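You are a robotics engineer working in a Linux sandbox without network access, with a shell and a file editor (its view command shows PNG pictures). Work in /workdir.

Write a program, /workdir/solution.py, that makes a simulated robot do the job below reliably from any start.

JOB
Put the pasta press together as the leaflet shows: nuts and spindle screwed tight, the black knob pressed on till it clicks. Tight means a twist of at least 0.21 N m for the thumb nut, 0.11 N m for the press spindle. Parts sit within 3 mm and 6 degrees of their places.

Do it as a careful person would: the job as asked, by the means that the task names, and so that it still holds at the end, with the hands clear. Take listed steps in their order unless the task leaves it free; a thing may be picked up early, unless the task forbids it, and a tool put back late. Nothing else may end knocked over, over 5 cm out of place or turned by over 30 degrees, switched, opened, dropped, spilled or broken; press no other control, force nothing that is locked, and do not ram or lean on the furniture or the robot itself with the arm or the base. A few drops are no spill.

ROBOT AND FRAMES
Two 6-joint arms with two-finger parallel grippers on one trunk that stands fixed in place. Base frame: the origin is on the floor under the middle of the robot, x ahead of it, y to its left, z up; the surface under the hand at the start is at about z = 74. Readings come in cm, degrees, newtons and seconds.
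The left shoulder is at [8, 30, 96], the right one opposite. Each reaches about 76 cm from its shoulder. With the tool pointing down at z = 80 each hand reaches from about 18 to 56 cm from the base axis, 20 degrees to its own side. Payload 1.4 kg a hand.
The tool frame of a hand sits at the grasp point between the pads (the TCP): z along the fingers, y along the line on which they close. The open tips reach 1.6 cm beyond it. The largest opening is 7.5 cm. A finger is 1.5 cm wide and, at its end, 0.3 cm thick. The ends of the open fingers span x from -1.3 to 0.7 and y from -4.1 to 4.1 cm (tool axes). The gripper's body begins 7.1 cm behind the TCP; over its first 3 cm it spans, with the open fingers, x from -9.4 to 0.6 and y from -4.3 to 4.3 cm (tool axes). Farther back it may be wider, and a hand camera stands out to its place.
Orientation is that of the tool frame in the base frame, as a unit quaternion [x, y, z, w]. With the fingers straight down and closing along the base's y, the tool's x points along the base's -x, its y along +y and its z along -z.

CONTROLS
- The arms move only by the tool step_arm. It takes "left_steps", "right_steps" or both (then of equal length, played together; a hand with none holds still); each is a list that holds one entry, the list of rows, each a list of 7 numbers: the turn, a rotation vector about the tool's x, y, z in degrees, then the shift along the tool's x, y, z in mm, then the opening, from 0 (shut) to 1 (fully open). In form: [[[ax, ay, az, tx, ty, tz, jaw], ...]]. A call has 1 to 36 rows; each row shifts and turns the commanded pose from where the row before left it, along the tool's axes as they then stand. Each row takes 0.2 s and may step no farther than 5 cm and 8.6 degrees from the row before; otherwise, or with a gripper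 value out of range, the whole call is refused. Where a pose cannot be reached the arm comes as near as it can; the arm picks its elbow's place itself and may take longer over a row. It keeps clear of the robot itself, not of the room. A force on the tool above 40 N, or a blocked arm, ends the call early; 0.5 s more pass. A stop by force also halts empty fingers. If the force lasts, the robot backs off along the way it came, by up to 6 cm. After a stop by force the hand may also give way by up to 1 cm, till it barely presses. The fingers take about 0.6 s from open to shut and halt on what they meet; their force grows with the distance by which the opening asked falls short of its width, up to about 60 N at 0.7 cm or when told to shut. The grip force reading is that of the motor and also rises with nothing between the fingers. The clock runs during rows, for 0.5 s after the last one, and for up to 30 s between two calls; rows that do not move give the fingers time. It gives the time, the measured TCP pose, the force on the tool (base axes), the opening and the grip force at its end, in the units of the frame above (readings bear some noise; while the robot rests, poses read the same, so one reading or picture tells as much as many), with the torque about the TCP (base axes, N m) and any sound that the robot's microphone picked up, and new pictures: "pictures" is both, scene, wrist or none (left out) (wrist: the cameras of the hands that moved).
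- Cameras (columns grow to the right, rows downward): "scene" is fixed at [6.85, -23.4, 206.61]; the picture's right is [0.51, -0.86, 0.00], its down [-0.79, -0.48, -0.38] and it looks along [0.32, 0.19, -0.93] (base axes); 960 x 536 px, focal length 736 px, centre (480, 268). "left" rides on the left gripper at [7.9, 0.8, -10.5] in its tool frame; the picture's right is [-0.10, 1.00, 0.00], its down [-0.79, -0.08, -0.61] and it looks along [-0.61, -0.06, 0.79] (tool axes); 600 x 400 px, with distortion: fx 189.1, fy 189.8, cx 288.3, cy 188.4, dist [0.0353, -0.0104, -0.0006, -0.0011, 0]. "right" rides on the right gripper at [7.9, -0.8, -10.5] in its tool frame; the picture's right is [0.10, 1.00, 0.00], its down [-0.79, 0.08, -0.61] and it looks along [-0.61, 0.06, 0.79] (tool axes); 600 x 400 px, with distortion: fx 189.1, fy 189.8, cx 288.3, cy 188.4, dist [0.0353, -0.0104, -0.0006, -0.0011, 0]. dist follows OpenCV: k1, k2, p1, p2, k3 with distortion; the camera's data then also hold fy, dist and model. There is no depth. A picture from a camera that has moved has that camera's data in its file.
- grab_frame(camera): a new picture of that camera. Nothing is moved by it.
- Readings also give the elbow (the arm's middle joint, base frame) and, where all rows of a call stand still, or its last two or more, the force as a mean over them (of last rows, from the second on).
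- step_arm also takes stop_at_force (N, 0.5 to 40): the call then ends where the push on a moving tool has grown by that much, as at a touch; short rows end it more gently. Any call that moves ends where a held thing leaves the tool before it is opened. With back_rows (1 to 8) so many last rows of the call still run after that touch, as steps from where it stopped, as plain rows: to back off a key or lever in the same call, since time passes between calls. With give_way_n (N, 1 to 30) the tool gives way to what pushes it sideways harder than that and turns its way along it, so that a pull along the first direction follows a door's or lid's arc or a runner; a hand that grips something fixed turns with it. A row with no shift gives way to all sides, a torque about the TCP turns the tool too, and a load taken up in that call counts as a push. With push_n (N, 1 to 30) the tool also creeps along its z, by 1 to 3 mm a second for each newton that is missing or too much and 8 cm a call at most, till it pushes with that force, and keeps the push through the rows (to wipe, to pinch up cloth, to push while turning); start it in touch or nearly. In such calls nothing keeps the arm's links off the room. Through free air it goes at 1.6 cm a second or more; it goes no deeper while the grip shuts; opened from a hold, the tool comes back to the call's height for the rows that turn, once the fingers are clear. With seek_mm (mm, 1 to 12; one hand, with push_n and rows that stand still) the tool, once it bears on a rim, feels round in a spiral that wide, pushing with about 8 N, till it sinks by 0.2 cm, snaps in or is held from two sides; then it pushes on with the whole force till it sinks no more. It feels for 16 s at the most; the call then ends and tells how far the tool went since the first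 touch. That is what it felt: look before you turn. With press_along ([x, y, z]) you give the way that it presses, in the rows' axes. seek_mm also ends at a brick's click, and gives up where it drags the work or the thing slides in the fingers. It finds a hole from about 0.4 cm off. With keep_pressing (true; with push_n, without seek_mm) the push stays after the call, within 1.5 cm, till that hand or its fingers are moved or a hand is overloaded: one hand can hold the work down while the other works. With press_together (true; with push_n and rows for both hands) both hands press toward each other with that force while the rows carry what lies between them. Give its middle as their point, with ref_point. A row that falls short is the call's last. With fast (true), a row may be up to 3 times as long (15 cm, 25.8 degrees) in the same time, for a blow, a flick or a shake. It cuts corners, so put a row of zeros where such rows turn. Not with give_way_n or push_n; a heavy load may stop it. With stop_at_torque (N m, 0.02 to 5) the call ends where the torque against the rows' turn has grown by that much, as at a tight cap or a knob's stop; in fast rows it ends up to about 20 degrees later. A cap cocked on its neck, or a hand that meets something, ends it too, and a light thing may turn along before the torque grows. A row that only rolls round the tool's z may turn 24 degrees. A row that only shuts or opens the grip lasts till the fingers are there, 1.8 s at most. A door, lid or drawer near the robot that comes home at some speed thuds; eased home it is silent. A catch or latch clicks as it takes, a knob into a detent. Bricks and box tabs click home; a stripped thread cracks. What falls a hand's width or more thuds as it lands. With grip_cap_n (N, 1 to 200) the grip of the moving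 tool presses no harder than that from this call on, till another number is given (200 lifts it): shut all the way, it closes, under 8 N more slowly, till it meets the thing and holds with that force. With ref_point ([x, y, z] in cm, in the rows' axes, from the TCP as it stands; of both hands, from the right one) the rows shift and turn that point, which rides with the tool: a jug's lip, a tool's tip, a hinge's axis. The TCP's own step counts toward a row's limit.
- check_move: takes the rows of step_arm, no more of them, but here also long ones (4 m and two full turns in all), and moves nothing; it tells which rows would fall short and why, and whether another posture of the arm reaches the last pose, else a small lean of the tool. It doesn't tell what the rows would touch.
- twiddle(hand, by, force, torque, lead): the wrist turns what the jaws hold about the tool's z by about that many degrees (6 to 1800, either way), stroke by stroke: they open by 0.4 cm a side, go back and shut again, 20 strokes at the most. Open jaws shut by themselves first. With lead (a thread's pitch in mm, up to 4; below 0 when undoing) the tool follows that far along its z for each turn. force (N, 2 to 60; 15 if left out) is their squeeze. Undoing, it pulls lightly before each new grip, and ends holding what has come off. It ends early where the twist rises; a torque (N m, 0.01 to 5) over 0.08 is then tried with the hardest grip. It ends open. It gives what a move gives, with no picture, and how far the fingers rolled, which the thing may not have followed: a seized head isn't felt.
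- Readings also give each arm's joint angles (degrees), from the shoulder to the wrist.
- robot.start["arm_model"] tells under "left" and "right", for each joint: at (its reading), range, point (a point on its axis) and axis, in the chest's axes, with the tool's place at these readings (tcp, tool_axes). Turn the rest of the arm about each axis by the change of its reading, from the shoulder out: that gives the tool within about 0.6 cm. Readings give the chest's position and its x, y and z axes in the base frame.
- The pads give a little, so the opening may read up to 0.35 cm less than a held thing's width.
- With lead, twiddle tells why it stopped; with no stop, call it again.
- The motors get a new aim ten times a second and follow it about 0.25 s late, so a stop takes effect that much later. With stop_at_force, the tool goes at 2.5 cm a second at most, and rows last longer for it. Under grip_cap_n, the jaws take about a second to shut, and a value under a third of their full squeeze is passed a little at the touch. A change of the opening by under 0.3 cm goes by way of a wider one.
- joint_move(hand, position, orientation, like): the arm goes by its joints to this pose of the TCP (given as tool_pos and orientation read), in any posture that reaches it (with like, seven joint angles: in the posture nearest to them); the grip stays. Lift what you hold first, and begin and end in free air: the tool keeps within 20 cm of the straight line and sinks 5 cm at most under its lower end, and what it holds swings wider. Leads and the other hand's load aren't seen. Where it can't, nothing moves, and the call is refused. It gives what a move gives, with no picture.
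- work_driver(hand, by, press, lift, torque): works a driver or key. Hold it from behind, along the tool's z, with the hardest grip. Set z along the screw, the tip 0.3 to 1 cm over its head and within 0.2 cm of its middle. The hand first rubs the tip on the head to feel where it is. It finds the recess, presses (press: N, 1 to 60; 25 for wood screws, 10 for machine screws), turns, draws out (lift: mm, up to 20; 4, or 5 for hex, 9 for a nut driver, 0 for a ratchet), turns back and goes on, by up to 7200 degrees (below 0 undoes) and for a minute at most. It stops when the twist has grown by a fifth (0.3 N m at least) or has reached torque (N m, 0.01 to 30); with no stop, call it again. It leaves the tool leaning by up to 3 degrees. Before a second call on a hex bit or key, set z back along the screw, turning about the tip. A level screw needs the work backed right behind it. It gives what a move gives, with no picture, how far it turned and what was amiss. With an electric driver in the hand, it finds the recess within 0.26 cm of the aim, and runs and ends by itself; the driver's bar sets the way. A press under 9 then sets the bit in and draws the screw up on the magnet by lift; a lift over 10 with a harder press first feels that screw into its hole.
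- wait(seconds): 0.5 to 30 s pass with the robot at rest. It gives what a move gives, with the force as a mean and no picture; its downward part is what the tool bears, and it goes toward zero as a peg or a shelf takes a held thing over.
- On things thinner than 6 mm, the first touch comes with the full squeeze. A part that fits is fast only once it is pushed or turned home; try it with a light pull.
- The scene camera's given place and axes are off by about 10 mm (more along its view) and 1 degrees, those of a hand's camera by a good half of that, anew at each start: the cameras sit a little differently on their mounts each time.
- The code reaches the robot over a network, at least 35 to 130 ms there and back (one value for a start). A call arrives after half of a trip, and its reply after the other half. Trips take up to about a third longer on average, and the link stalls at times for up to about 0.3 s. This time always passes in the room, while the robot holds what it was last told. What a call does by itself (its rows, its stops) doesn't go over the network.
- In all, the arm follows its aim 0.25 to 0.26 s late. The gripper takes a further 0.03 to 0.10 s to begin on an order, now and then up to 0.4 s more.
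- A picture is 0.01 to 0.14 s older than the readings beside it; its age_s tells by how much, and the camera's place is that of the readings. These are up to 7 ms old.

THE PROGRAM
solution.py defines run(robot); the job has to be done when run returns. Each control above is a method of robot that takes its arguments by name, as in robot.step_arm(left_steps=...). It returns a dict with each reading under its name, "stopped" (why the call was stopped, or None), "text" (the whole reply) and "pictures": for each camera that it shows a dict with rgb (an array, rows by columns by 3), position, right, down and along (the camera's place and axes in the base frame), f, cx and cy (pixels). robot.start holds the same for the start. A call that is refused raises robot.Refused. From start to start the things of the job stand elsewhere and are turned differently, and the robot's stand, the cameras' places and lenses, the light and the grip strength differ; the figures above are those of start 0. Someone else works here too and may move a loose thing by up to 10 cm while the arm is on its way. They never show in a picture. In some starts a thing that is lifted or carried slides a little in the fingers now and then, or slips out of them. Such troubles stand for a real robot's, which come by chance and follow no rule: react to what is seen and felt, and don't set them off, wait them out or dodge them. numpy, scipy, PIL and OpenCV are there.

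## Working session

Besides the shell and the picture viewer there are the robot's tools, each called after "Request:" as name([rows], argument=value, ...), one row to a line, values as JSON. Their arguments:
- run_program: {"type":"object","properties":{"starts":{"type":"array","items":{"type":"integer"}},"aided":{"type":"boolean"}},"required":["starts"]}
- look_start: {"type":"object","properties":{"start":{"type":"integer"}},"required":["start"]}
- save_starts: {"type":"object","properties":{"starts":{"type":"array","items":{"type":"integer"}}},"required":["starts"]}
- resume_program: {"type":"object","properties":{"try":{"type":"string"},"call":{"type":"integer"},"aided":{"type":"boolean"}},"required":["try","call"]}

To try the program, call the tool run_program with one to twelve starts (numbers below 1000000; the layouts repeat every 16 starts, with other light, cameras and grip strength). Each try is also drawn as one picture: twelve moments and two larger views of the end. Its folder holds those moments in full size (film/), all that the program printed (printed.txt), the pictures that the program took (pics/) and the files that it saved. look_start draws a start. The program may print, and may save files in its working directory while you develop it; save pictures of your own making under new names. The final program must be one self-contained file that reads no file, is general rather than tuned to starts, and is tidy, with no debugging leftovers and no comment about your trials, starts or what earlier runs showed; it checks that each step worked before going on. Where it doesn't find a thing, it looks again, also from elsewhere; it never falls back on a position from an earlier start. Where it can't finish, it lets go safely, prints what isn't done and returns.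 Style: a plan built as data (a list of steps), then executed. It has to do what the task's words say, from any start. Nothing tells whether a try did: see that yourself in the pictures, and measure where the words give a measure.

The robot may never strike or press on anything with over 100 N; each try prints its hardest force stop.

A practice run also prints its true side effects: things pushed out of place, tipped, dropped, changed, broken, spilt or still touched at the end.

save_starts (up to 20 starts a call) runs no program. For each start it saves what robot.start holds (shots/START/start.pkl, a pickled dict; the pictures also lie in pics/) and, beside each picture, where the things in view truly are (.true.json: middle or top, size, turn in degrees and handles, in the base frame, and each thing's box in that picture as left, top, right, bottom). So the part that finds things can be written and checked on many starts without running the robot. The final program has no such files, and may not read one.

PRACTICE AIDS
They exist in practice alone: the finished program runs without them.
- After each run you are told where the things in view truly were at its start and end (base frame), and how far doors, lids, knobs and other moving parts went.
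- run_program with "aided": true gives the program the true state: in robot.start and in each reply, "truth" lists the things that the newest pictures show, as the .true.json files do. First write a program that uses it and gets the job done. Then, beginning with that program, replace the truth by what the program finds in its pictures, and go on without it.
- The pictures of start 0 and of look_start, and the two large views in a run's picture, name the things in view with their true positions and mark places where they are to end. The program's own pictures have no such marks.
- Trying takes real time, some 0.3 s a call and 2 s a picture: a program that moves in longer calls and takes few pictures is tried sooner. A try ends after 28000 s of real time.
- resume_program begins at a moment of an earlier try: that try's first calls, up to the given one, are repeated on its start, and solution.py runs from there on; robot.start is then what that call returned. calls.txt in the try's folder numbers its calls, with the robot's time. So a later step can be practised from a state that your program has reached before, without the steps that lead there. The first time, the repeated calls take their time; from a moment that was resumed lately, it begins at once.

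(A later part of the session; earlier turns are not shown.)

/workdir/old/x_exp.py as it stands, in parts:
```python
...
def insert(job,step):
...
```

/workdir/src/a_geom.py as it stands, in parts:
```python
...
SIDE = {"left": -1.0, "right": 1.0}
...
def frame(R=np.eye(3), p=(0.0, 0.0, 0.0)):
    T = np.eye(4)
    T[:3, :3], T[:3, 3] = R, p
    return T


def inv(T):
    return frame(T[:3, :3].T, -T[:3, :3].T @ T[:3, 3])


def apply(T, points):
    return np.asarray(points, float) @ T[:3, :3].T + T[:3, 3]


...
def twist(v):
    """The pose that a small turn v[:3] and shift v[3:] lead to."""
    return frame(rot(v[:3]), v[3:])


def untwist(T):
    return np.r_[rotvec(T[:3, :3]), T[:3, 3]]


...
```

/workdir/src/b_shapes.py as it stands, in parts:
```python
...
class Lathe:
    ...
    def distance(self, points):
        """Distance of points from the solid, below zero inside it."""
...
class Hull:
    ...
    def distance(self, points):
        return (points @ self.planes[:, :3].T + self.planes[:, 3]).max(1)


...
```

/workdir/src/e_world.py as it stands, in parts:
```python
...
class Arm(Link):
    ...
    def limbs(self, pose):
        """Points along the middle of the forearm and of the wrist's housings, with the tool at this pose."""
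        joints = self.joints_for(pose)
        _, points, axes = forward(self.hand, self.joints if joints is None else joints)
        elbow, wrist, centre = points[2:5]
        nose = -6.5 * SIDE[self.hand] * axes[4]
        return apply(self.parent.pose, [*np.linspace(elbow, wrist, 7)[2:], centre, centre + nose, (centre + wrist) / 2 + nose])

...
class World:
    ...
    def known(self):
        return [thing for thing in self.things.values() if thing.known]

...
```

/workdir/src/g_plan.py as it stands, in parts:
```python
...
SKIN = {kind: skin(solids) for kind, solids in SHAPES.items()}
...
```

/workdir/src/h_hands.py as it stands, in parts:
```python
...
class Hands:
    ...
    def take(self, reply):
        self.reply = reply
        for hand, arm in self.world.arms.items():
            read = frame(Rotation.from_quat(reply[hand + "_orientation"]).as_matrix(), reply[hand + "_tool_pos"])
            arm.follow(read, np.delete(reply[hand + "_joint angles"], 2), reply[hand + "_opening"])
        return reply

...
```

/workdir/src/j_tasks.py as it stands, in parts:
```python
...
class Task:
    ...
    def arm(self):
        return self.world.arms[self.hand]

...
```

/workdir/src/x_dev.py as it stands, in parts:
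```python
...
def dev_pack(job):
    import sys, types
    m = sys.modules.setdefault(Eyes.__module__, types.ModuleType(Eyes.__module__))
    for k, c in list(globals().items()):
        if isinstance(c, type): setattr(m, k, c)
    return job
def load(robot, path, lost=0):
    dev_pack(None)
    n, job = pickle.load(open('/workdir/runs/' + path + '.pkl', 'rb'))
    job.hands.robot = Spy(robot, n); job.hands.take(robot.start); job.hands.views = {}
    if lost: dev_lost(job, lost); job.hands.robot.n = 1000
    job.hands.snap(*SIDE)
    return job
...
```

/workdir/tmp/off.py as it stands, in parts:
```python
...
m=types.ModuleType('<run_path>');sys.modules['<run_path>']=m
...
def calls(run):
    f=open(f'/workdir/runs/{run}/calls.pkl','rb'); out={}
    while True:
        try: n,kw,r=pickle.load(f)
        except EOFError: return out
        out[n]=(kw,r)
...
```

```bash
cd /workdir && cat tmp/fake.py tmp/lg.sh; cat tmp/fallen.py; cat tmp/tr.py; df -h . | tail -1; ls runs | tail -20
```

```text
"""offline planning test: fake robot, perfect knowledge"""
import sys,json,os,traceback
os.environ['OMP_NUM_THREADS']='1'
exec(open('/workdir/tmp/off.py').read())
VERB=len(sys.argv)>2
m.note=(lambda *a:print(*a)) if VERB else (lambda *a:None)
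class Fake:
    class Refused(Exception): pass
    def __init__(s,S):
        s.start=pickle.load(open(f'/workdir/shots/{S}/start.pkl','rb')); s.r={k:v for k,v in s.start.items()}; s.n=0; s.t=0
        s.T={h:frame(Rotation.from_quat(s.r[h+'_orientation']).as_matrix(),s.r[h+'_tool_pos']) for h in SIDE}; s.worst=99
    def step_arm(s,**kw):
        s.n+=1; r=dict(s.r); r['stopped']=None; r['text']='heard: snap'
        for h in SIDE:
            for row in kw.get(h+'_steps',[[]])[0]:
                s.T[h]=s.T[h]@twist(np.r_[np.radians(row[:3]),np.array(row[3:6])/10]); s.t+=0.2
                held=s.w.held(h)
                r[h+'_opening']=max(row[6]*7.5,getattr(s,'width',0) if row[6]==0 else 0)
                q=inverse(h,s.T[h]); mg=min((q - JOINT_RANGE[:, 0]).min(), (JOINT_RANGE[:, 1] - q).min())
                s.worst=min(s.worst,mg)
                if mg<0.5 and VERB: print('  LIMIT',h,q.round(1),[f.name for f in traceback.extract_stack()[-7:-2]])
            r[h+'_tool_pos']=s.T[h][:3,3]; r[h+'_orientation']=Rotation.from_matrix(s.T[h][:3,:3]).as_quat(); r[h+'_joint angles']=np.insert(inverse(h,s.T[h]),2,0)
        s.r=r; return r
class V:
    def __init__(s,arm): s.arm=arm
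    support={}
m.agreement=lambda *a:1
SetDown.seen_seated=DropIn.seen_seated=lambda *a:True
def look(self,*hands,**k):
    self.hands.robot.n+=1; self.hands.robot.pics=getattr(self.hands.robot,'pics',0)+len(hands)
    return [V(self.world.arms[h]) for h in hands]
Eyes.look=look
def shut(self):
    self.hands.robot.width=self.grip.width; self.hands.set_jaw(self.hand,0.0)
Task.shut=shut
Task.twist_felt=lambda self: 0.07+(0.5 if self.height<self.spec.seat else 0)
if VERB:
    def tinit(s,*a): Exception.__init__(s,*a); print('  RAISE',a,[(f.name,f.lineno) for f in traceback.extract_stack()[-6:-1]])
    Trouble.__init__=tinit
m.dev_key=lambda *a:None
def layout(S,jitter=None):
    T={}
    for c in ('scene','left','right'):
        for t in json.load(open(f'/workdir/shots/{S}/pics/000_{c}.true.json'))['things']: T[(t['name'],tuple(t['centre']))]=t
    T=list(T.values()); names=[t['name'] for t in T]
    if 'press spindle' not in names: T.append(dict(name='press spindle',centre=[48.5,-38,80],yaw=-90,foot_top_z=[74.8,0]))
    if 'leaflet' not in names: T.append(dict(name='leaflet',centre=[77,-5,80],yaw=-90,foot_top_z=[74,0]))
    return T
def make(S,things=None):
    f=Fake(S); w=World(THINGS); f.w=w; h=Hands(f,w); f.hands=h; e=Eyes(h)
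    B=np.array([50,0 if S==13 else -5,74.])
    w.trunk.local=frame(p=-B); w.things['base'].known=True
    for a in w.arms.values(): a.tied=True
    T=things or layout(S); nuts=sorted([t for t in T if t['name']=='thumb nut'],key=lambda t:-t['centre'][1])
    for name,th in w.things.items():
        if th.kind in TRUE:
            t=nuts[name!='left nut'] if th.kind=='nut' else [t for t in T if t['name']==TRUE[th.kind]][0]
            th.put(frame(turn('z',t['yaw']+90),np.r_[t['centre'][:2],t['foot_top_z'][0]]-B),0,0); th.known=True
    st=w.things['stand']; st.known=True; st.put(frame(p=w.things['spindle'].pose[:3,3]*[1,1,0]),0,0)
    t=[t for t in T if t['name']=='leaflet'][0]; L=w.things['leaflet']; L.known=True
    L.put(frame(turn('z',t['yaw']+90),np.r_[t['centre'][:2],74]-B)@frame(p=(-9.5,0,0)),0,0)
    for hand in SIDE: h.follow(hand,[inverse(hand,station(hand,*LOOKOUTS[-1]))])
    return f,e
if __name__=='__main__':
  for S in map(int,sys.argv[1].split(',')):
    f,e=make(S); t0=time.time(); out=[]
    for i,step in list(enumerate(PLAN))[1:]:
        task=step.task(e,step); t1=time.time(); m.note('==',step.words)
        ok=accomplish(task,step.words); out.append(f'{i}:{(task.hand or "-")[0]}{time.time()-t1:.0f}')
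        if not ok: print('FAILED',step.words); break
    print(S,'calls',f.n,'pics',f.pics,'robot s',round(f.t),'cpu',round(time.time()-t0),'margin',round(f.worst,1),*out,flush=True)
#!/bin/bash
d=/workdir/runs/$1; [ -d $d ] || d=$(ls -d /workdir/runs/$1* | head -1)
grep -v "^  lean\|settle\|stop_at_torque': 0.[0-9]*}  F" $d/log.txt | sed 's/ base [0-9/ ]*/ /;s/the torque grew.*measured one//;s/(array//;s/np.int64\|np.float64//g;s/  */ /g' | uniq | cut -c1-200
import sys,copy
ARG=sys.argv[1:]; sys.argv=sys.argv[:2]+sys.argv[4:]
__name__='x'; exec(open('/workdir/tmp/fake.py').read())
def examine(self,t):
    tilt=np.degrees(np.arccos(t.pose[2,2])); tilt=min([0]+FALLEN_TILTS.get(t.kind,[]),key=lambda a:abs(a-tilt))
    t.put(shifted(resting(t.kind,azimuth(t.pose[:3,2]),tilt),apply(t.pose,MIDDLE[t.kind])*[1,1,0]),0,0)
Eyes.examine=examine
msgs=[]; m.print=lambda s:msgs.append(s.split(': ')[-1][-22:])
rng=np.random.default_rng(int(ARG[2]))
for S in map(int,ARG[0].split(',')):
    f,e=make(S)
    for i,step in list(enumerate(PLAN))[1:]:
        kind=e.world.things[step.part].kind if step.part else None
        if issubclass(step.task,SetDown) and kind in FALLEN_TILTS and (ARG[1]=='all' or kind in ARG[1]):
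            e2=copy.deepcopy(e); t=e2.world.things[step.part]; t0=time.time()
            pts=Space(e2.world,e2.world.arms['left'],0,[t]).points
            while True:
                p=t.pose[:3,3]*[1,1,0]+np.r_[rng.uniform(-1,1,2)*(9 if kind=='spindle' else 5),0]; az=rng.uniform(-180,180); tilt=rng.choice(FALLEN_TILTS[kind])
                P=shifted(resting(kind,az,tilt),p)
                if cdist(apply(P,SKIN[kind]),pts).min()>1.0: break
            t.put(P,0,0); msgs.clear(); task=step.task(e2,step); ok=accomplish(task,step.words)
            print(S,kind,p[:2].round(),round(az),tilt,'OK' if ok else 'FAIL',task.way and (task.way.hand[0],task.way.lean),round(time.time()-t0),msgs[:4],flush=True)
        accomplish(step.task(e,step),step.words)
import sys,pickle,numpy as np
np.set_printoptions(precision=2,suppress=True,linewidth=200)
run,name=sys.argv[1],sys.argv[2]; a,b=int(sys.argv[3]),int(sys.argv[4])
f=open(f'/workdir/runs/{run}/calls.pkl','rb'); last=None
while True:
    try: n,kw,r=pickle.load(f)
    except EOFError: break
    if not a<=n<=b: continue
    T=[(tuple(t['centre']),t['tilt'],t['yaw']) for t in r.get('truth',[]) if name in t['name']]
    hs=[h for h in('left','right') if h+'_steps' in kw]
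    s=' '.join(f"{h[0]} {r[h+'_tool_pos']} op {r[h+'_opening']} gf {r[h+'_grip_force']} rows {len(kw[h+'_steps'][0])}" for h in hs)
    if len(sys.argv)>5 or T!=last or r['stopped']: print(n,r['time_s'],s,'PIC' if 'pictures' in kw else '',T if T!=last else '',r['stopped'] or '', [l for l in r['text'].split('\n') if 'heard' in l] or '')
    last=T
/dev/vda        252G  6.6G   75G   9% /
029_start50
029_start51
029_start52
029_start53
029_start54
029_start55
029_start57
029_start60
029_start61
029_start63
030_start54
031_start1
031_start12
031_start2
031_start3
032_start1
032_start12
032_start2
032_start5
b
```

```bash
cd /workdir && grep -n -E "leant|blocked|force on|TROUBLE|== |grip " runs/032_start2/log.txt | cut -c1-330 | head -60
```

```text
1:== 0 find the base and the parts
12:== 1 lay the die in the base
13:  grip 3.94 left 50 -45.01 0.0 True [-0.77  0.   -0.64] [-0.87  0.   -0.5 ]
42:== topple barrel
43:  grip 3.38 left 55 50.0 0.0 True [-0.82  0.   -0.57] [-0.82  0.   -0.57]
55:== 2 stand the barrel over the die
63:  grip 3.74 left 60 -133.19 0.0 True [ 0.5   0.   -0.87] [-0.87  0.   -0.5 ]
96:== topple piston
97:  grip 3.63 left 40 -9.97 0.0 True [-0.64  0.   -0.77] [-0.64  0.   -0.77]
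109:== 3 put the piston in the barrel
117:  grip 25.29 left 75 -106.86 0.0 True [ 0.63  0.   -0.78] [-0.97  0.   -0.26]
118:  #150 {} the left forearm leant on something, up to 14 N|stopped in row 21 (left hand): the arm was blocked; the commanded pose is now the measured one F [-0.6, 1.2, 0.0] M [0.0, 0.02, 0.0] op 4.17
119:TROUBLE the left hand was stopped on its way: stopped in row 21 (left hand): the arm was blocked; the commanded pose is now the measured one
120:  grip 25.29 left 75 -106.86 0.0 True [ 0.63  0.   -0.78] [-0.97  0.   -0.26]
121:  #152 {} the left forearm leant on something, up to 13 N F [-2.1, 1.1, 3.3] M [0.04, 0.09, -0.01] op 4.17
123:  #154 {} the left forearm leant on something, up to 26 N F [-3.3, 4.0, 4.1] M [0.07, 0.18, -0.02] op 4.17
125:  #156 {} the left forearm leant on something, up to 44 N|hardest press of base, trunk or arm so far: 44 N|stopped in row 15 (left hand): the arm was blocked (forearm on something outside); the commanded pose is now the measured one F [1.1, -1.5, 0.1] M [0.08, 0.02, 0.02] op 4.17
128:  #158 {} the left forearm leant on something, up to 43 N|hardest press of base, trunk or arm so far: 44 N|stopped in row 31 (left hand): the arm was blocked (forearm on something outside); the commanded pose is now the measured one F [-0.8, 0.7, 0.3] M [0.02, 0.02, -0.02] op 4.17
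131:  #160 {} the left forearm leant on something, up to 42 N|hardest press of base, trunk or arm so far: 44 N|stopped in row 27 (left hand): the arm was blocked (forearm on something outside); the commanded pose is now the measured one F [-0.2, 0.3, 0.4] M [0.0, 0.01, 0.03] op 4.17
136:TROUBLE the fingers missed the piston
137:  grip 25.29 left 75 -106.12 0.0 True [ 0.63 -0.   -0.78] [-0.97  0.   -0.26]
138:  #163 {} the left forearm leant on something, up to 4 N|hardest press of base, trunk or arm so far: 44 N F [-1.5, 1.7, -0.4] M [0.04, 0.04, -0.03] op 4.21
139:  #164 {} the left forearm leant on something, up to 19 N|hardest press of base, trunk or arm so far: 44 N F [-4.3, 3.5, 3.1] M [0.05, 0.06, 0.03] op 4.21
141:  #166 {} the left forearm leant on something, up to 36 N|hardest press of base, trunk or arm so far: 44 N F [-5.5, 4.1, 5.0] M [0.13, 0.27, 0.01] op 4.21
143:  #168 {} the left forearm leant on something, up to 42 N|hardest press of base, trunk or arm so far: 44 N|stopped in row 13 (left hand): the arm was blocked (forearm on something outside); the commanded pose is now the measured one F [-0.5, 0.7, 0.4] M [0.02, 0.02, 0.01] op 4.21
146:  #170 {} the left forearm leant on something, up to 41 N|hardest press of base, trunk or arm so far: 44 N|stopped in row 30 (left hand): the arm was blocked (forearm on something outside); the commanded pose is now the measured one F [-0.5, 1.3, -0.3] M [0.04, 0.04, -0.01] op 4.21
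149:  #172 {} the left forearm leant on something, up to 44 N|hardest press of base, trunk or arm so far: 44 N|stopped in row 31 (left hand): the arm was blocked (forearm on something outside); the commanded pose is now the measured one F [-1.3, 0.8, 0.5] M [0.02, 0.01, 0.0] op 4.21
154:TROUBLE the fingers missed the piston
155:  grip 25.29 left 75 -106.31 0.0 True [ 0.63 -0.   -0.78] [-0.97  0.   -0.26]
158:  #177 {} the left forearm leant on something, up to 21 N|hardest press of base, trunk or arm so far: 44 N F [-2.9, 4.0, 3.0] M [0.05, 0.08, 0.04] op 4.21
160:  #179 {} the left forearm leant on something, up to 36 N|hardest press of base, trunk or arm so far: 44 N F [-6.7, 6.2, 6.1] M [0.15, 0.26, 0.02] op 4.21
162:  #181 {} the left forearm leant on something, up to 45 N|hardest press of base, trunk or arm so far: 45 N|stopped in row 14 (left hand): the arm was blocked (forearm on something outside); the commanded pose is now the measured one F [-0.6, 1.5, 0.4] M [0.03, 0.02, -0.02] op 4.21
165:  #183 {} the left forearm leant on something, up to 40 N|hardest press of base, trunk or arm so far: 45 N|stopped in row 31 (left hand): the arm was blocked (forearm on something outside); the commanded pose is now the measured one F [-0.9, 1.0, 1.2] M [0.03, 0.01, -0.02] op 4.21
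168:  #185 {} the left forearm leant on something, up to 40 N|hardest press of base, trunk or arm so far: 45 N|stopped in row 27 (left hand): the arm was blocked (forearm on something outside); the commanded pose is now the measured one F [-1.2, 1.4, 0.6] M [0.03, -0.01, 0.01] op 4.21
173:TROUBLE the fingers missed the piston
174:  grip 25.28 left 75 -106.26 0.0 True [ 0.63 -0.   -0.78] [-0.97  0.   -0.26]
175:  #188 {} the left forearm leant on something, up to 5 N|hardest press of base, trunk or arm so far: 45 N F [-1.5, 2.6, 0.3] M [0.05, 0.07, 0.02] op 4.21
176:  #189 {} the left forearm leant on something, up to 22 N|hardest press of base, trunk or arm so far: 45 N F [-2.4, 1.7, 3.8] M [0.05, 0.16, 0.03] op 4.21
178:  #191 {} the left forearm leant on something, up to 34 N|hardest press of base, trunk or arm so far: 45 N F [-4.9, 5.2, 5.2] M [0.09, 0.22, -0.03] op 4.21
180:  #193 {} the left forearm leant on something, up to 43 N|hardest press of base, trunk or arm so far: 45 N|stopped in row 13 (left hand): the arm was blocked (forearm on something outside); the commanded pose is now the measured one F [0.2, 0.5, 1.0] M [0.03, -0.01, -0.01] op 4.21
183:  #195 {} the left forearm leant on something, up to 42 N|hardest press of base, trunk or arm so far: 45 N|stopped in row 31 (left hand): the arm was blocked (forearm on something outside); the commanded pose is now the measured one F [-0.3, 0.6, 1.1] M [0.01, -0.03, -0.02] op 4.21
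186:  #197 {} the left forearm leant on something, up to 45 N|hardest press of base, trunk or arm so far: 45 N|stopped in row 30 (left hand): the arm was blocked (forearm on something outside); the commanded pose is now the measured one F [-1.2, 0.3, 0.4] M [-0.01, 0.04, 0.02] op 4.21
191:TROUBLE the fingers missed the piston
192:  grip 25.28 left 75 -106.4 0.0 True [ 0.63 -0.   -0.78] [-0.97  0.   -0.26]
194:  #201 {} the left forearm leant on something, up to 4 N|hardest press of base, trunk or arm so far: 45 N F [-1.5, 2.0, 0.7] M [0.0, 0.03, -0.03] op 4.21
195:  #202 {} the left forearm leant on something, up to 20 N|hardest press of base, trunk or arm so far: 45 N F [-1.1, 1.3, 2.2] M [0.05, 0.13, 0.02] op 4.21
197:  #204 {} the left forearm leant on something, up to 33 N|hardest press of base, trunk or arm so far: 45 N F [-4.8, 6.3, 5.0] M [0.14, 0.19, 0.02] op 4.21
199:  #206 {} the left forearm leant on something, up to 42 N|hardest press of base, trunk or arm so far: 45 N|stopped in row 12 (left hand): the arm was blocked (forearm on something outside); the commanded pose is now the measured one F [-0.4, 0.7, 1.2] M [-0.02, 0.02, -0.01] op 4.21
202:  #208 {} the left forearm leant on something, up to 44 N|hardest press of base, trunk or arm so far: 45 N|stopped in row 31 (left hand): the arm was blocked (forearm on something outside); the commanded pose is now the measured one F [-0.7, 1.2, 1.4] M [0.03, 0.01, 0.0] op 4.21
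205:  #210 {} the left forearm leant on something, up to 42 N|hardest press of base, trunk or arm so far: 45 N|stopped in row 27 (left hand): the arm was blocked (forearm on something outside); the commanded pose is now the measured one F [-1.1, 0.8, 0.0] M [0.03, 0.0, -0.01] op 4.21
210:TROUBLE the fingers missed the piston
211:  grip 25.28 left 75 -106.47 0.0 True [ 0.63 -0.   -0.78] [-0.97  0.   -0.26]
213:  #214 {} the left forearm leant on something, up to 18 N|hardest press of base, trunk or arm so far: 45 N F [-1.8, 2.7, 2.5] M [0.03, 0.11, 0.03] op 4.21
215:  #216 {} the left forearm leant on something, up to 34 N|hardest press of base, trunk or arm so far: 45 N F [-7.0, 6.0, 5.2] M [0.12, 0.19, -0.04] op 4.21
217:  #218 {} the left forearm leant on something, up to 43 N|hardest press of base, trunk or arm so far: 45 N|stopped in row 12 (left hand): the arm was blocked (forearm on something outside); the commanded pose is now the measured one F [-0.4, 1.4, 1.1] M [0.03, 0.0, -0.01] op 4.21
220:  #220 {} the left forearm leant on something, up to 41 N|hardest press of base, trunk or arm so far: 45 N|stopped in row 30 (left hand): the arm was blocked (forearm on something outside); the commanded pose is now the measured one F [-0.4, 0.5, 0.6] M [0.01, 0.0, 0.02] op 4.21
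223:  #222 {} the left forearm leant on something, up to 40 N|hardest press of base, trunk or arm so far: 45 N|stopped in row 29 (left hand): the arm was blocked (forearm on something outside); the commanded pose is now the measured one F [-0.8, 0.9, 0.7] M [0.01, 0.02, -0.01] op 4.21
228:TROUBLE the fingers missed the piston
229:  grip 25.28 left 75 -106.5 0.0 True [ 0.63 -0.   -0.78] [-0.97  0.   -0.26]
232:  #227 {} the left forearm leant on something, up to 22 N|hardest press of base, trunk or arm so far: 45 N F [-4.9, 5.0, 2.5] M [0.06, 0.12, 0.0] op 4.21
```

```bash
cd /workdir && grep -n -E "#77[0-9]|#76[5-9]" -A3 runs/032_start12/log.txt | cut -c1-250 | head -50
```

```text
478:  #767 look nut [-12.13 -15.7   -0.05] [0.3 0.2]  64/67 base 75/81 true [-12.1 -15.6   0. ] 0 79.0
479:  #769 look nut [-12.11 -15.68  -0.04] [ 0.2 -0. ]  74/76 base 54/58 true [-12.1 -15.6   0. ] 0 79.0
480:  #771 look nut [-12.1  -15.68  -0.03] [0.2 0.1]  68/68 base 54/57 true [-12.1 -15.6   0. ] 0 79.0
481-  resettle [-0.92 -0.6  -0.42]
482-    settle miss [-9.19 -6.03 -3.88] [ 0.56  2.99 -0.75]
483:  #773 look nut [-12.11 -15.68  -0.02] [0.3 0.1]  68/69 base 46/53 true [-12.1 -15.6   0. ] 0 79.0
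484-  resettle [-0.91 -0.59 -0.41]
485-    settle miss [-9.09 -5.7  -3.82] [ 0.5   2.04 -0.56]
486-  pick error [ 0.39  2.05 -0.44 10.91 -2.98 -0.59]
487:  #775 {} stopped in row 1 (right hand): the force on the tool passed its limit at 40 N (the readings are from after the stop); the commanded pose is now the measured one F [-1.1, 1.1, 0.8] M [-0.09, -0.02, -0.01] op 3.13
488:  #777 look nut [-12.07 -15.71   2.75] [-1.  -0.5]  49/49 base 97/106 true [-12.3 -15.7   2.9] 0 79.0
489-  #781 look nut [-0.27 -5.23 19.26] [-0.4  0.2]  46/46 11/20 base 177/184 226/251 true [-0.3 -5.2 19.2] 1 98.0
490-    settle miss [-0.52  2.14  1.9 ] [ 0.21 -0.23 -0.27]
491-    settle miss [0.14 0.51 0.82] [ 0.   -0.21 -0.01]
```

```bash
cd /workdir && sed -n 470,478p runs/032_start12/log.txt | cut -c1-250; cat > tmp/jj.py <<'EOF'
import sys,pickle,numpy as np
np.set_printoptions(precision=2,suppress=True,linewidth=200)
run=sys.argv[1]; a,b=int(sys.argv[2]),int(sys.argv[3])
f=open(f'/workdir/runs/{run}/calls.pkl','rb')
while True:
    try: n,kw,r=pickle.load(f)
    except EOFError: break
    if not a<=n<=b: continue
    for h in('left','right'):
        if h+'_steps' in kw:
            rows=np.array(kw[h+'_steps'][0])
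            print(n,h[0],r[h+'_tool_pos'],r[h+'_joint angles'],'F',r[h+'_contact_force'],'op',r[h+'_opening'],len(rows),rows[:,:6].sum(0))
EOF
python tmp/jj.py 032_start12 762 777
```

```text
  #757 look nut [-11.7  -14.97   1.43] [21.2 53.2]  0/0 0/0 base 118/142 162/179 true [-12.1 -15.6   0. ] 0 79.0
  find nut True [-12.07 -15.57   1.6 ] [ 0. -0. -1.] (0.75, [0.16], (np.int64(22), np.int64(22)))
  #760 look nut [-12.07 -15.55   1.6 ] [ 0. -0.]  0/0 base 124/141 true [-12.1 -15.6   0. ] 0 79.0
  #763 look nut [-12.18 -15.67   0.  ] [0. 0.]  0/0 base 89/118 true [-12.1 -15.6   0. ] 0 79.0
  among [(np.float64(0.0), np.float64(0.7)), (np.float64(1.6), np.float64(0.68))]
  examined True [-12.32 -15.77  -0.04] [0.04 0.02 1.  ] (0.56, [0.25], (np.int64(81), np.int64(86)))
  #763 look nut [-12.32 -15.77  -0.04] [2.3 0.9]  52/74 base 85/115 true [-12.1 -15.6   0. ] 0 79.0
  grip 2.5 right 25 15.01 34.42 True [-0.38 -0.   -0.92] [-0.42  0.   -0.91]
  #767 look nut [-12.13 -15.7   -0.05] [0.3 0.2]  64/67 base 75/81 true [-12.1 -15.6   0. ] 0 79.0
762 r [34.49, -16.65, 77.64] [24.0, 14.1, 0.0, 153.5, -27.1, 87.1, -3.1] F [1.4, 0.9, -1.8] op 0.22 13 [  8.07 -46.47  32.48  -8.7   -8.6    7.  ]
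763 r [34.49, -16.67, 77.63] [24.0, 14.1, 0.0, 153.5, -27.1, 87.1, -3.1] F [0.4, 0.7, -0.5] op 0.22 1 [0. 0. 0. 0. 0. 0.]
764 r [32.33, -15.98, 76.69] [28.0, 14.5, 0.0, 155.3, -26.9, 89.9, -0.4] F [1.7, -0.4, -1.7] op 5.0 3 [ 0.57  3.64 -0.62 21.9  14.9  -3.4 ]
765 r [36.62, -21.4, 78.75] [17.4, 19.6, 0.0, 129.4, 13.2, 94.5, 4.4] F [-2.1, -0.7, 0.4] op 5.0 7 [ 10.35  19.6   13.89 -30.9  -67.6   -2.9 ]
766 r [36.83, -21.29, 77.99] [17.4, 21.2, 0.0, 129.4, 11.4, 94.2, 4.4] F [-1.1, -0.5, -0.2] op 5.0 3 [-0.82 -1.85 -0.15 -4.5   4.1   4.5 ]
767 r [36.84, -21.28, 78.0] [17.4, 21.2, 0.0, 129.4, 11.4, 94.2, 4.4] F [0.6, -0.4, -1.0] op 5.0 1 [0. 0. 0. 0. 0. 0.]
768 r [36.92, -21.24, 76.28] [17.3, 23.1, 0.0, 133.0, 3.3, 94.0, 4.3] F [-0.4, -0.5, 0.9] op 5.0 3 [-0.26 -1.5   0.12 11.3   0.3  20.7 ]
769 r [36.91, -21.24, 76.28] [17.3, 23.1, 0.0, 133.0, 3.3, 94.0, 4.3] F [0.3, -0.4, 0.0] op 5.0 1 [0. 0. 0. 0. 0. 0.]
770 r [36.78, -21.22, 75.43] [17.1, 24.8, 0.0, 133.3, 1.7, 93.4, 4.2] F [-5.9, -3.8, 24.3] op 5.0 3 [-0.12  1.12 -0.04 15.    0.6  23.1 ]
771 r [36.77, -21.22, 75.43] [17.1, 24.8, 0.0, 133.3, 1.7, 93.4, 4.2] F [-5.5, -3.6, 23.8] op 5.0 1 [0. 0. 0. 0. 0. 0.]
772 r [36.78, -21.2, 75.44] [17.3, 24.9, 0.0, 132.9, 2.1, 93.7, 4.2] F [-5.9, -4.1, 24.3] op 5.0 21 [ 0.68 -0.03 -0.35 -0.   -0.1   0.2 ]
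773 r [36.78, -21.2, 75.45] [17.3, 24.9, 0.0, 132.9, 2.1, 93.7, 4.2] F [-6.1, -4.3, 24.4] op 5.0 1 [0. 0. 0. 0. 0. 0.]
774 r [36.79, -21.17, 75.45] [17.3, 24.6, 0.0, 133.8, 0.8, 93.7, 4.2] F [-7.2, -5.3, 25.0] op 4.97 21 [-0.44 -2.53  0.58 -9.2   3.2  -0.4 ]
775 r [36.71, -20.95, 75.48] [17.3, 24.4, 0.0, 134.0, 0.7, 92.9, 4.4] F [-1.1, 1.1, 0.8] op 3.13 2 [0. 0. 0. 0. 0. 0.]
776 r [36.83, -21.02, 78.41] [17.3, 18.6, 0.0, 132.8, 7.1, 93.1, 4.4] F [1.2, -0.1, -1.8] op 2.7 6 [ -0.08  -1.21   0.04 -18.9   -1.   -32.  ]
777 r [36.81, -21.0, 78.43] [17.3, 18.6, 0.0, 132.8, 7.3, 93.1, 4.4] F [0.2, 0.3, -1.3] op 2.7 1 [0. 0. 0. 0. 0. 0.]
```

```bash
cd /workdir && python tmp/jj.py 032_start12 748 762; python - <<'EOF'
import pickle
f=open('/workdir/runs/032_start12/calls.pkl','rb')
while True:
    try: n,kw,r=pickle.load(f)
    except EOFError: break
    if n in (758,759,761,762,764): print(n,r['stopped'],[l for l in r['text'].split('\n') if not l.startswith(('left_','chest'))])
EOF
```

```text
748 r [36.13, -33.18, 94.57] [-3.6, 7.1, 0.0, 104.1, 58.5, 94.0, -1.5] F [-0.1, -0.9, -0.8] op 4.97 15 [  -7.89  -16.47   70.24   84.6  -144.7  -133.5 ]
749 l [31.4, 20.09, 97.1] [19.4, 9.9, 0.0, 95.9, 74.5, 89.1, 8.3] F [-2.3, 0.8, -1.6] op 0.14 4 [  1.45  16.35  11.6   46.5  -73.6   -7.8 ]
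750 r [32.72, -26.91, 95.23] [9.3, 13.4, 0.0, 97.0, 74.2, 94.1, -0.9] F [0.3, -0.8, 0.1] op 0.22 4 [ -0.39  15.16 -13.51  35.8   64.4  -10.8 ]
751 l [31.41, 20.09, 97.1] [19.4, 9.9, 0.0, 95.9, 74.5, 89.1, 8.2] F [-2.0, 0.2, 0.1] op 0.14 1 [0. 0. 0. 0. 0. 0.]
751 r [32.72, -26.9, 95.22] [9.3, 13.4, 0.0, 97.0, 74.2, 94.1, -0.7] F [-0.8, -0.2, -0.9] op 0.22 1 [0. 0. 0. 0. 0. 0.]
752 l [44.81, 14.58, 95.85] [21.3, 26.2, 0.0, 76.5, 60.2, 90.9, 7.1] F [-0.8, 0.5, -0.1] op 0.14 6 [   0.2   -18.18    3.61 -143.9   -23.8    29.9 ]
753 r [44.41, -20.53, 93.51] [15.0, 25.4, 0.0, 82.8, 58.9, 93.2, 2.2] F [-2.3, -1.5, -1.0] op 0.22 5 [  -1.44  -18.39   -1.85 -130.3    42.8    19.  ]
754 l [44.84, 14.56, 95.85] [21.3, 26.3, 0.0, 76.5, 60.1, 90.9, 7.0] F [-1.5, 0.8, -0.6] op 0.14 1 [0. 0. 0. 0. 0. 0.]
754 r [44.42, -20.53, 93.53] [15.0, 25.3, 0.0, 82.8, 58.8, 93.2, 2.1] F [-2.2, -0.1, -0.5] op 0.22 1 [0. 0. 0. 0. 0. 0.]
755 l [44.52, 25.54, 94.52] [6.3, 21.7, 0.0, 85.8, 58.0, 92.2, 11.5] F [2.0, 0.2, 0.4] op 0.14 4 [ -6.11   1.78 -19.96  20.9  111.3    0.1 ]
756 r [44.15, -31.6, 92.62] [-0.6, 24.4, 0.0, 86.3, 58.5, 95.7, 5.8] F [3.2, 0.8, 0.2] op 0.22 4 [   5.87    3.21   19.51   19.2  -114.5     9.4 ]
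757 l [44.49, 25.53, 94.52] [6.3, 21.8, 0.0, 85.7, 58.1, 92.3, 11.7] F [0.8, 0.5, -0.5] op 0.14 1 [0. 0. 0. 0. 0. 0.]
757 r [44.04, -31.59, 92.62] [-0.6, 24.4, 0.0, 86.3, 58.7, 95.7, 5.9] F [0.3, -0.2, 0.3] op 0.22 1 [0. 0. 0. 0. 0. 0.]
758 l [36.45, 26.85, 96.62] [5.2, 3.1, 0.0, 103.9, 58.0, 90.3, 6.1] F [1.4, 0.1, 0.4] op 0.14 4 [  1.81   0.72   5.06  75.3   18.2  -37.9 ]
759 r [33.18, -15.41, 76.5] [33.4, 37.2, 0.0, 108.9, 38.5, 93.0, -26.0] F [-0.1, -0.7, 0.8] op 0.22 14 [ -5.3   12.15 -68.18  40.7  207.8  148.  ]
760 r [33.16, -15.42, 76.51] [33.4, 37.2, 0.0, 108.9, 38.5, 93.0, -26.0] F [0.6, -0.3, 1.8] op 0.22 1 [0. 0. 0. 0. 0. 0.]
761 r [32.17, -16.18, 76.36] [33.3, 38.2, 0.0, 108.7, 41.1, 93.0, -26.1] F [-0.1, -0.5, -1.0] op 0.22 3 [-0.44  1.59  0.25  6.8   0.8  -8.  ]
762 r [34.49, -16.65, 77.64] [24.0, 14.1, 0.0, 153.5, -27.1, 87.1, -3.1] F [1.4, 0.9, -1.8] op 0.22 13 [  8.07 -46.47  32.48  -8.7   -8.6    7.  ]
758 None ['time_s: 1897.0', 'right_tool_pos: [44.04, -31.6, 92.64]', 'right_orientation: [0.061, 0.993, -0.046, 0.094]', 'right_contact_force: [0.3, 0.3, 0.6]', 'right_ft_torque: [0.0, -0.01, 0.0]', 'right_opening: 0.22', 'right_grip_force: 0.1', 'right_joint angles: [-0.6, 24.4, 0.0, 86.3, 58.7, 95.7, 5.9]', 'right_elbow: [18.91, -30.1, 120.0]', "left joints allow a turn about the tool's z of: [130.0, -110.0]"]
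759 None ['time_s: 1902.4', 'right_tool_pos: [33.18, -15.41, 76.5]', 'right_orientation: [-0.496, 0.867, -0.028, -0.039]', 'right_contact_force: [-0.1, -0.7, 0.8]', 'right_ft_torque: [-0.03, -0.01, 0.0]', 'right_opening: 0.22', 'right_grip_force: 0.0', 'right_joint angles: [33.4, 37.2, 0.0, 108.9, 38.5, 93.0, -26.0]', 'right_elbow: [21.0, -20.1, 117.0]', "right joints allow a turn about the tool's z of: [150.0, -90.0]"]
761 None ['time_s: 1907.4', 'right_tool_pos: [32.17, -16.18, 76.36]', 'right_orientation: [-0.496, 0.865, -0.03, -0.069]', 'right_contact_force: [-0.1, -0.5, -1.0]', 'right_ft_torque: [0.0, -0.02, 0.02]', 'right_opening: 0.22', 'right_grip_force: 0.0', 'right_joint angles: [33.3, 38.2, 0.0, 108.7, 41.1, 93.0, -26.1]', 'right_elbow: [21.29, -19.9, 116.7]', "right joints allow a turn about the tool's z of: [150.0, -90.0]"]
762 None ['time_s: 1910.6', 'right_tool_pos: [34.49, -16.65, 77.64]', 'right_orientation: [-0.229, 0.913, 0.085, 0.328]', 'right_contact_force: [1.4, 0.9, -1.8]', 'right_ft_torque: [0.0, 0.0, 0.02]', 'right_opening: 0.22', 'right_grip_force: 0.1', 'right_joint angles: [24.0, 14.1, 0.0, 153.5, -27.1, 87.1, -3.1]', 'right_elbow: [13.7, -26.61, 121.59]', "right joints allow a turn about the tool's z of: [120.0, -120.0]"]
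764 None ['time_s: 1916.8', 'right_tool_pos: [32.33, -15.98, 76.69]', 'right_orientation: [-0.233, 0.919, 0.077, 0.309]', 'right_contact_force: [1.7, -0.4, -1.7]', 'right_ft_torque: [0.01, -0.06, 0.04]', 'right_opening: 5.0', 'right_grip_force: 0.0', 'right_joint angles: [28.0, 14.5, 0.0, 155.3, -26.9, 89.9, -0.4]', 'right_elbow: [13.62, -26.02, 121.6]', "right joints allow a turn about the tool's z of: [120.0, -120.0]"]
```

```bash
cd /workdir && cat > tmp/cmd.py <<'EOF'
import sys,pickle,numpy as np
sys.path.insert(0,'/workdir/src')
from a_geom import *
np.set_printoptions(precision=2,suppress=True,linewidth=200)
run=sys.argv[1]; a,b=int(sys.argv[2]),int(sys.argv[3]); hs=sys.argv[4]
f=open(f'/workdir/runs/{run}/calls.pkl','rb'); C={}
def rd(r,h): return frame(Rotation.from_quat(r[h+'_orientation']).as_matrix(),r[h+'_tool_pos'])
S=int(run.split('start')[1])
import os
st=pickle.load(open(f'/workdir/shots/{S}/start.pkl','rb')); C={h:rd(st,h) for h in SIDE}
while True:
    try: n,kw,r=pickle.load(f)
    except EOFError: break
    for h in('left','right'):
        if h+'_steps' in kw:
            for row in kw[h+'_steps'][0]: C[h]=C[h]@twist(np.r_[np.radians(row[:3]),np.array(row[3:6])/10])
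            if a<=n<=b and h[0] in hs: print(n,h[0],rd(r,h)[:3,3]-C[h][:3,3],np.degrees(untwist(inv(C[h])@rd(r,h))[:3]),r[h+'_contact_force'],(r['stopped'] or '')[:90])
            if r['stopped'] or 'out of reach' in r['text']: C[h]=rd(r,h)
EOF
python tmp/cmd.py 032_start12 735 777 r
```

```text
735 r [0.1  0.04 0.37] [-0.29 -0.54 -0.02] [-0.2, -0.1, 0.3] 
736 r [0.75 0.33 1.8 ] [ 0.93 -1.78  0.44] [0.0, 0.4, 3.5] 
737 r [0.74 0.33 1.8 ] [ 0.93 -1.78  0.44] [-0.6, -1.8, 2.2] 
738 r [0.62 0.3  1.71] [ 0.67 -1.7   0.53] [-1.3, -0.8, 2.0] 
739 r [0.62 0.3  1.71] [ 0.67 -1.7   0.53] [-0.7, -0.9, 3.0] 
740 r [1.31 0.72 2.81] [ 1.45 -3.19  1.25] [-2.0, -1.8, 4.2] 
741 r [1.53 0.69 2.72] [ 2.49 -3.31  1.47] [-2.4, -1.9, 3.9] 
742 r [1.53 0.76 2.66] [ 2.48 -3.72  1.51] [-2.9, -0.7, 3.2] 
743 r [-0.33 -0.09 -0.48] [-0.71  0.71 -0.33] [1.0, 1.3, -1.2] 
744 r [-0.04 -0.36 -0.36] [-0.24  0.72 -0.45] [0.9, 0.5, -1.7] 
745 r [-0.24  0.11  0.26] [ 0.01 -0.31  0.3 ] [-1.9, -1.5, 0.0] 
746 r [-0.22  0.12  0.26] [ 0.01 -0.31  0.3 ] [-1.6, -0.6, 0.6] 
747 r [-0.04 -0.24 -0.41] [-0.21  0.68 -0.36] [2.4, 0.6, -0.3] 
748 r [-0.17 -0.08 -0.44] [ 0.46  0.82 -0.48] [-0.1, -0.9, -0.8] 
750 r [ 0.03 -0.21 -0.08] [ 0.28 -0.3  -0.27] [0.3, -0.8, 0.1] 
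751 r [ 0.03 -0.2  -0.09] [ 0.28 -0.3  -0.16] [-0.8, -0.2, -0.9] 
753 r [-0.07 -0.36  0.1 ] [0.22 0.22 0.02] [-2.3, -1.5, -1.0] 
754 r [-0.06 -0.36  0.12] [0.23 0.11 0.02] [-2.2, -0.1, -0.5] 
756 r [ 0.3   0.18 -0.2 ] [ 0.03 -0.08 -0.62] [3.2, 0.8, 0.2] 
757 r [ 0.19  0.19 -0.2 ] [ 0.04  0.26 -0.75] [0.3, -0.2, 0.3] 
759 r [0.29 0.   0.48] [ 0.5  -0.46  0.44] [-0.1, -0.7, 0.8] 
760 r [ 0.27 -0.01  0.49] [ 0.5  -0.46  0.44] [0.6, -0.3, 1.8] 
761 r [-0.38 -0.32 -0.53] [-0.57  1.05 -0.01] [-0.1, -0.5, -1.0] 
762 r [-0.09 -0.13 -0.26] [ 0.14  0.92 -0.44] [1.4, 0.9, -1.8] 
763 r [-0.09 -0.15 -0.27] [ 0.14  0.92 -0.44] [0.4, 0.7, -0.5] 
764 r [ 0.09  0.07 -0.07] [-0.16 -0.26 -0.2 ] [1.7, -0.4, -1.7] 
765 r [-0.11  0.1   0.05] [-0.39 -0.52 -0.67] [-2.1, -0.7, 0.4] 
766 r [-0.37 -0.29 -0.4 ] [ 0.25  1.06 -0.38] [-1.1, -0.5, -0.2] 
767 r [-0.36 -0.28 -0.39] [ 0.23  1.06 -0.49] [0.6, -0.4, -1.0] 
768 r [ 0.08 -0.1   0.23] [ 0.09 -0.04 -0.41] [-0.4, -0.5, 0.9] 
769 r [ 0.07 -0.1   0.23] [ 0.09 -0.04 -0.41] [0.3, -0.4, 0.0] 
770 r [0.51 0.07 2.1 ] [-0.3  -0.64 -0.29] [-5.9, -3.8, 24.3] 
771 r [0.5  0.07 2.1 ] [-0.3  -0.64 -0.29] [-5.5, -3.6, 23.8] 
772 r [0.48 0.09 2.15] [-0.69 -0.36 -0.23] [-5.9, -4.1, 24.3] 
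773 r [0.48 0.09 2.16] [-0.69 -0.36 -0.23] [-6.1, -4.3, 24.4] 
774 r [-0.33 -0.41  1.82] [-0.26  1.35 -0.69] [-7.2, -5.3, 25.0] 
775 r [-0.41 -0.19  1.85] [-1.15  1.26 -0.51] [-1.1, 1.1, 0.8] stopped in row 1 (right hand): the force on the tool passed its limit at 40 N (the reading
776 r [-0.43 -0.15 -0.74] [ 0.25  0.66 -0.07] [1.2, -0.1, -1.8] 
777 r [-0.45 -0.13 -0.72] [ 0.25  0.66 -0.07] [0.2, 0.3, -1.3] 
```

```bash
cd /workdir && sed -n 448,470p runs/032_start12/log.txt | cut -c1-250; python tmp/jj.py 032_start12 731 744
```

```text
  #733 look nut [-11.69 -14.97   1.45] [20.5 53.5]  43/43 base 32/35 true [-11.4 -14.3  -0.6] 90 158.0
  #735 look nut [-11.68 -14.97   1.44] [21.  53.3]  49/50 base 37/40 true [-11.4 -14.3  -0.6] 90 158.0
  #736 {} the right forearm leant on something, up to 16 N F [0.0, 0.4, 3.5] M [-0.03, 0.08, 0.03] op 4.97
  #737 look nut [-11.69 -14.97   1.44] [21.1 53.3]  57/58 base 45/48 true [-11.4 -14.3  -0.6] 90 158.0
  resettle [0.58 0.32 1.46]
  #738 {} the right forearm leant on something, up to 15 N F [-1.3, -0.8, 2.0] M [-0.01, 0.09, 0.02] op 4.97
    settle miss [ 5.03  4.1  13.28] [ 0.24 -1.61  0.92]
  #739 look nut [-11.7  -14.97   1.43] [21.2 53.2]  54/57 base 44/47 true [-11.4 -14.3  -0.6] 90 158.0
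  resettle [0.53 0.44 1.38]
  #740 {} the right forearm leant on something, up to 18 N F [-2.0, -1.8, 4.2] M [-0.01, 0.08, -0.02] op 4.97
    settle miss [ 6.97  4.3  12.39] [ 0.79 -1.64  0.81]
  pick error [  0.92  -1.62   0.67  -3.82  -7.   -12.68]
  #741 {} the right forearm leant on something, up to 19 N F [-2.4, -1.9, 3.9] M [-0.03, 0.01, 0.04] op 0.0
  opening 0.0
  #742 {} the right forearm leant on something, up to 19 N F [-2.9, -0.7, 3.2] M [-0.07, 0.02, 0.03] op 4.14
TROUBLE the fingers missed the right nut
  grip 4.27 right 80 68.15 4.43 True [ 0.15 -0.17 -0.97] [-0.98  0.   -0.17]
  #743 {} the right forearm leant on something, up to 19 N F [1.0, 1.3, -1.2] M [0.0, 0.02, -0.03] op 4.97
  #746 look nut [-11.7  -14.97   1.43] [21.2 53.2]  0/52 base 53/54 true [-12.1 -15.6   0. ] 0 79.0
TROUBLE the nut is not seen where it was
  #751 look nut [-11.7  -14.97   1.43] [21.2 53.2]  0/0 0/0 base 123/147 59/76 true [-12.1 -15.6   0. ] 0 79.0
  #754 look nut [-11.7  -14.97   1.43] [21.2 53.2]  0/0 0/0 base 140/172 176/210 true [-12.1 -15.6   0. ] 0 79.0
  #757 look nut [-11.7  -14.97   1.43] [21.2 53.2]  0/0 0/0 base 118/142 162/179 true [-12.1 -15.6   0. ] 0 79.0
731 r [36.77, -18.01, 83.74] [34.3, 34.2, 0.0, 98.8, 54.4, 108.8, -30.0] F [-2.0, -0.3, 0.9] op 4.97 18 [ -8.68  37.59 -86.58  56.   -53.   -48.5 ]
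732 r [39.01, -18.6, 82.28] [31.6, 38.5, 0.0, 95.1, 53.0, 108.8, -32.6] F [-1.4, 0.1, -0.8] op 4.97 4 [  0.22   0.32  -0.01  -8.   -20.2   18.2 ]
733 r [39.0, -18.62, 82.2] [31.6, 38.7, 0.0, 95.0, 52.9, 108.8, -32.6] F [-0.9, -0.9, 0.1] op 4.97 1 [0. 0. 0. 0. 0. 0.]
734 r [38.88, -18.57, 80.04] [31.9, 41.8, 0.0, 95.6, 50.2, 109.1, -32.3] F [0.7, -0.2, 0.4] op 4.97 6 [-0.08  1.04  0.12 -3.5  10.3  21.4 ]
735 r [38.88, -18.57, 80.04] [31.9, 41.8, 0.0, 95.6, 50.2, 109.1, -32.3] F [-0.2, -0.1, 0.3] op 4.97 1 [0. 0. 0. 0. 0. 0.]
736 r [39.44, -18.11, 78.32] [32.1, 43.7, 0.0, 96.3, 45.7, 109.2, -32.0] F [0.0, 0.4, 3.5] op 4.97 8 [ -0.08  -0.22   0.35 -10.2    7.9   28.8 ]
737 r [39.43, -18.11, 78.32] [32.0, 43.7, 0.0, 96.3, 45.7, 109.2, -32.0] F [-0.6, -1.8, 2.2] op 4.97 1 [0. 0. 0. 0. 0. 0.]
738 r [39.36, -18.01, 78.19] [32.1, 43.7, 0.0, 96.4, 45.4, 108.8, -31.7] F [-1.3, -0.8, 2.0] op 4.97 11 [ 0.   -0.33  0.16 -1.2   0.   -0.1 ]
739 r [39.36, -18.01, 78.19] [32.1, 43.7, 0.0, 96.4, 45.4, 108.8, -31.7] F [-0.7, -0.9, 3.0] op 4.97 1 [0. 0. 0. 0. 0. 0.]
740 r [39.54, -18.01, 78.05] [32.1, 43.8, 0.0, 96.7, 44.6, 109.2, -31.8] F [-2.0, -1.8, 4.2] op 4.97 12 [-0.25  1.29 -0.69  1.9   5.3  12.7 ]
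741 r [39.76, -18.04, 77.96] [32.2, 43.8, 0.0, 97.1, 43.5, 110.0, -31.8] F [-2.4, -1.9, 3.9] op 0.0 2 [0. 0. 0. 0. 0. 0.]
742 r [39.76, -17.97, 77.9] [32.2, 43.8, 0.0, 97.2, 43.2, 109.9, -31.8] F [-2.9, -0.7, 3.2] op 4.14 2 [0. 0. 0. 0. 0. 0.]
743 r [36.4, -20.39, 79.81] [31.8, 36.6, 0.0, 105.9, 44.8, 109.8, -32.4] F [1.0, 1.3, -1.2] op 4.97 8 [  1.44  -1.78   0.64  34.4   -3.6  -43.2 ]
744 r [35.92, -18.5, 81.27] [33.5, 34.0, 0.0, 104.6, 47.5, 106.4, -31.8] F [0.9, 0.5, -1.7] op 4.97 2 [ -2.32  -3.12  -0.56 -11.5   12.   -20.7 ]
```

```bash
cd /workdir && grep -l "leant on\|blocked" runs/02[5-9]*/log.txt runs/03*/log.txt; grep -h "leant on\|blocked" runs/02[5-9]*/log.txt | cut -c1-200 | head; cat tmp/off.py; cat > tmp/limb.py <<'EOF'
import sys
exec(open('/workdir/tmp/off.py').read())
def go(run,state,calls,h):
    m.dev_pack(None); n,job=pickle.load(open(f'/workdir/runs/{run}/{state}.pkl','rb')); w=job.world
    f=open(f'/workdir/runs/{run}/calls.pkl','rb')
    while True:
        try: n,kw,r=pickle.load(f)
        except EOFError: break
        if n in calls:
            job.hands.take(r); arm=w.arms[h]; L=arm.limbs(arm.tool.pose)
            out=[]
            for t in w.known():
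                d=cdist(L,apply(t.pose,SKIN[t.kind])); 
                if d.min()<8: i,j=np.unravel_index(d.argmin(),d.shape); out.append((t.kind,int(i),round(d.min(),1),apply(t.pose,SKIN[t.kind])[j].round(1)))
            lf=w.things['leaflet']
            print(run,n,'leant' in r['text'],out,'leaflet',lf.solids[0].distance(apply(inv(lf.pose),L)).min().round(1))
go('032_start12','s7',[735,736,737,740],'right')
go('032_start2','s3',[149,150,151,152,154,156,163,164],'left')
EOF
OMP_NUM_THREADS=1 python tmp/limb.py
```

```text
runs/026_start5/log.txt
runs/032_start12/log.txt
runs/032_start2/log.txt
  #851 {} stopped in row 4 (left hand): the arm was blocked; the commanded pose is now the measured one F [-1.7, 1.2, 5.5] M [-0.17, -0.2, 0.01] op 2.07
  #853 {} stopped in row 9 (left hand): the arm was blocked; the commanded pose is now the measured one F [-1.8, 2.4, 5.9] M [-0.12, -0.11, 0.0] op 2.07
  #855 {} stopped in row 8 (left hand): the arm was blocked; the commanded pose is now the measured one F [-1.4, 1.4, 8.2] M [-0.05, -0.07, -0.02] op 2.07
import sys,os,pickle,types,time,subprocess
os.chdir('/workdir/tmp')
m=types.ModuleType('<run_path>');sys.modules['<run_path>']=m
src=open('/workdir/solution.py').read()
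exec(compile(src,'/workdir/solution.py','exec'),m.__dict__)
m.note=lambda *a:print(*a)
globals().update({k:v for k,v in m.__dict__.items() if not k.startswith('__')})
def J(path): return pickle.load(open('/workdir/runs/'+path+'.pkl','rb'))[1]
import json,glob
def calls(run):
    f=open(f'/workdir/runs/{run}/calls.pkl','rb'); out={}
    while True:
        try: n,kw,r=pickle.load(f)
        except EOFError: return out
        out[n]=(kw,r)
def view_at(w,run,n,hand,C=None):
    C=C or calls(run); ns=[k for k,(kw,r) in C.items() if 'pictures' in kw and hand+'_steps' in kw]
    files=sorted(glob.glob(f'/workdir/runs/{run}/pics/*_{hand}.png'),key=lambda f:int(os.path.basename(f).split('_')[0]))
    f=files[len(files)-len(ns)+ns.index(n)]; d=json.load(open(f[:-3]+'json')); d['rgb']=cv2.imread(f)[...,::-1]; r=C[n][1]
    for h,arm in w.arms.items():
        arm.follow(frame(Rotation.from_quat(r[h+'_orientation']).as_matrix(),r[h+'_tool_pos']),np.delete(r[h+'_joint angles'],2),r[h+'_opening'])
    return View(w.arms[hand],d)
032_start12 735 False [('base', 6, np.float64(6.4), array([-0.3, -4.9, 17.7])), ('yoke', 6, np.float64(4.7), array([-1.4, -0.4, 16.4])), ('barrel', 6, np.float64(5.9), array([-2.7, -0.6, 14.1])), ('nut', 6, np.float64(6.6), array([-0.7,  4. , 17.6]))] leaflet 35.9
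032_start12 736 True [('base', 6, np.float64(6.2), array([-0.3, -4.9, 17.7])), ('yoke', 6, np.float64(3.7), array([-1.7, -0.9, 16. ])), ('piston', 6, np.float64(8.0), array([-1.1, -0. , 11.2])), ('barrel', 6, np.float64(4.6), array([-2.7, -0.6, 14.1])), ('nut', 6, np.float64(6.0), array([-0.7,  4. , 17.6]))] leaflet 35.3
032_start12 737 True [('base', 6, np.float64(6.3), array([-0.3, -4.9, 17.7])), ('yoke', 6, np.float64(3.7), array([-1.7, -0.9, 16. ])), ('piston', 6, np.float64(8.0), array([-1.1, -0. , 11.2])), ('barrel', 6, np.float64(4.6), array([-2.7, -0.6, 14.1])), ('nut', 6, np.float64(6.0), array([-0.7,  4. , 17.6]))] leaflet 35.3
032_start12 740 True [('base', 6, np.float64(6.3), array([-0.3, -4.9, 17.7])), ('yoke', 6, np.float64(3.6), array([-1.7, -0.1, 16. ])), ('piston', 6, np.float64(7.8), array([-1.1, -0. , 11.2])), ('barrel', 6, np.float64(4.5), array([-2.7, -0.6, 14.1])), ('nut', 6, np.float64(6.0), array([-0.7,  4. , 17.6]))] leaflet 35.3
032_start2 149 False [] leaflet 26.5
032_start2 150 True [('base', 6, np.float64(3.1), array([-0.3,  5.5, 16.9])), ('barrel', 6, np.float64(5.7), array([-0.9,  2.6, 14.2]))] leaflet 31.9
032_start2 151 False [('base', 6, np.float64(3.1), array([-0.3,  5.5, 17.6])), ('barrel', 6, np.float64(5.9), array([-0.9,  2.6, 14.2]))] leaflet 31.9
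032_start2 152 True [('base', 6, np.float64(3.0), array([-0.3,  5.5, 16.9])), ('barrel', 6, np.float64(5.6), array([-0.9,  2.6, 14.2]))] leaflet 31.7
032_start2 154 True [('base', 6, np.float64(3.0), array([-0.3,  5.5, 16.9])), ('barrel', 6, np.float64(5.4), array([-0.9,  2.6, 14.2]))] leaflet 31.8
032_start2 156 True [('base', 6, np.float64(3.1), array([-0.3,  5.5, 16.9])), ('barrel', 6, np.float64(5.6), array([-0.9,  2.6, 14.2]))] leaflet 31.8
032_start2 163 True [('base', 6, np.float64(3.1), array([-0.3,  5.5, 16.9])), ('barrel', 6, np.float64(5.6), array([-0.9,  2.6, 14.2]))] leaflet 31.9
032_start2 164 True [('base', 6, np.float64(3.0), array([-0.3,  5.5, 16.9])), ('barrel', 6, np.float64(5.4), array([-0.9,  2.6, 14.2]))] leaflet 31.8
```

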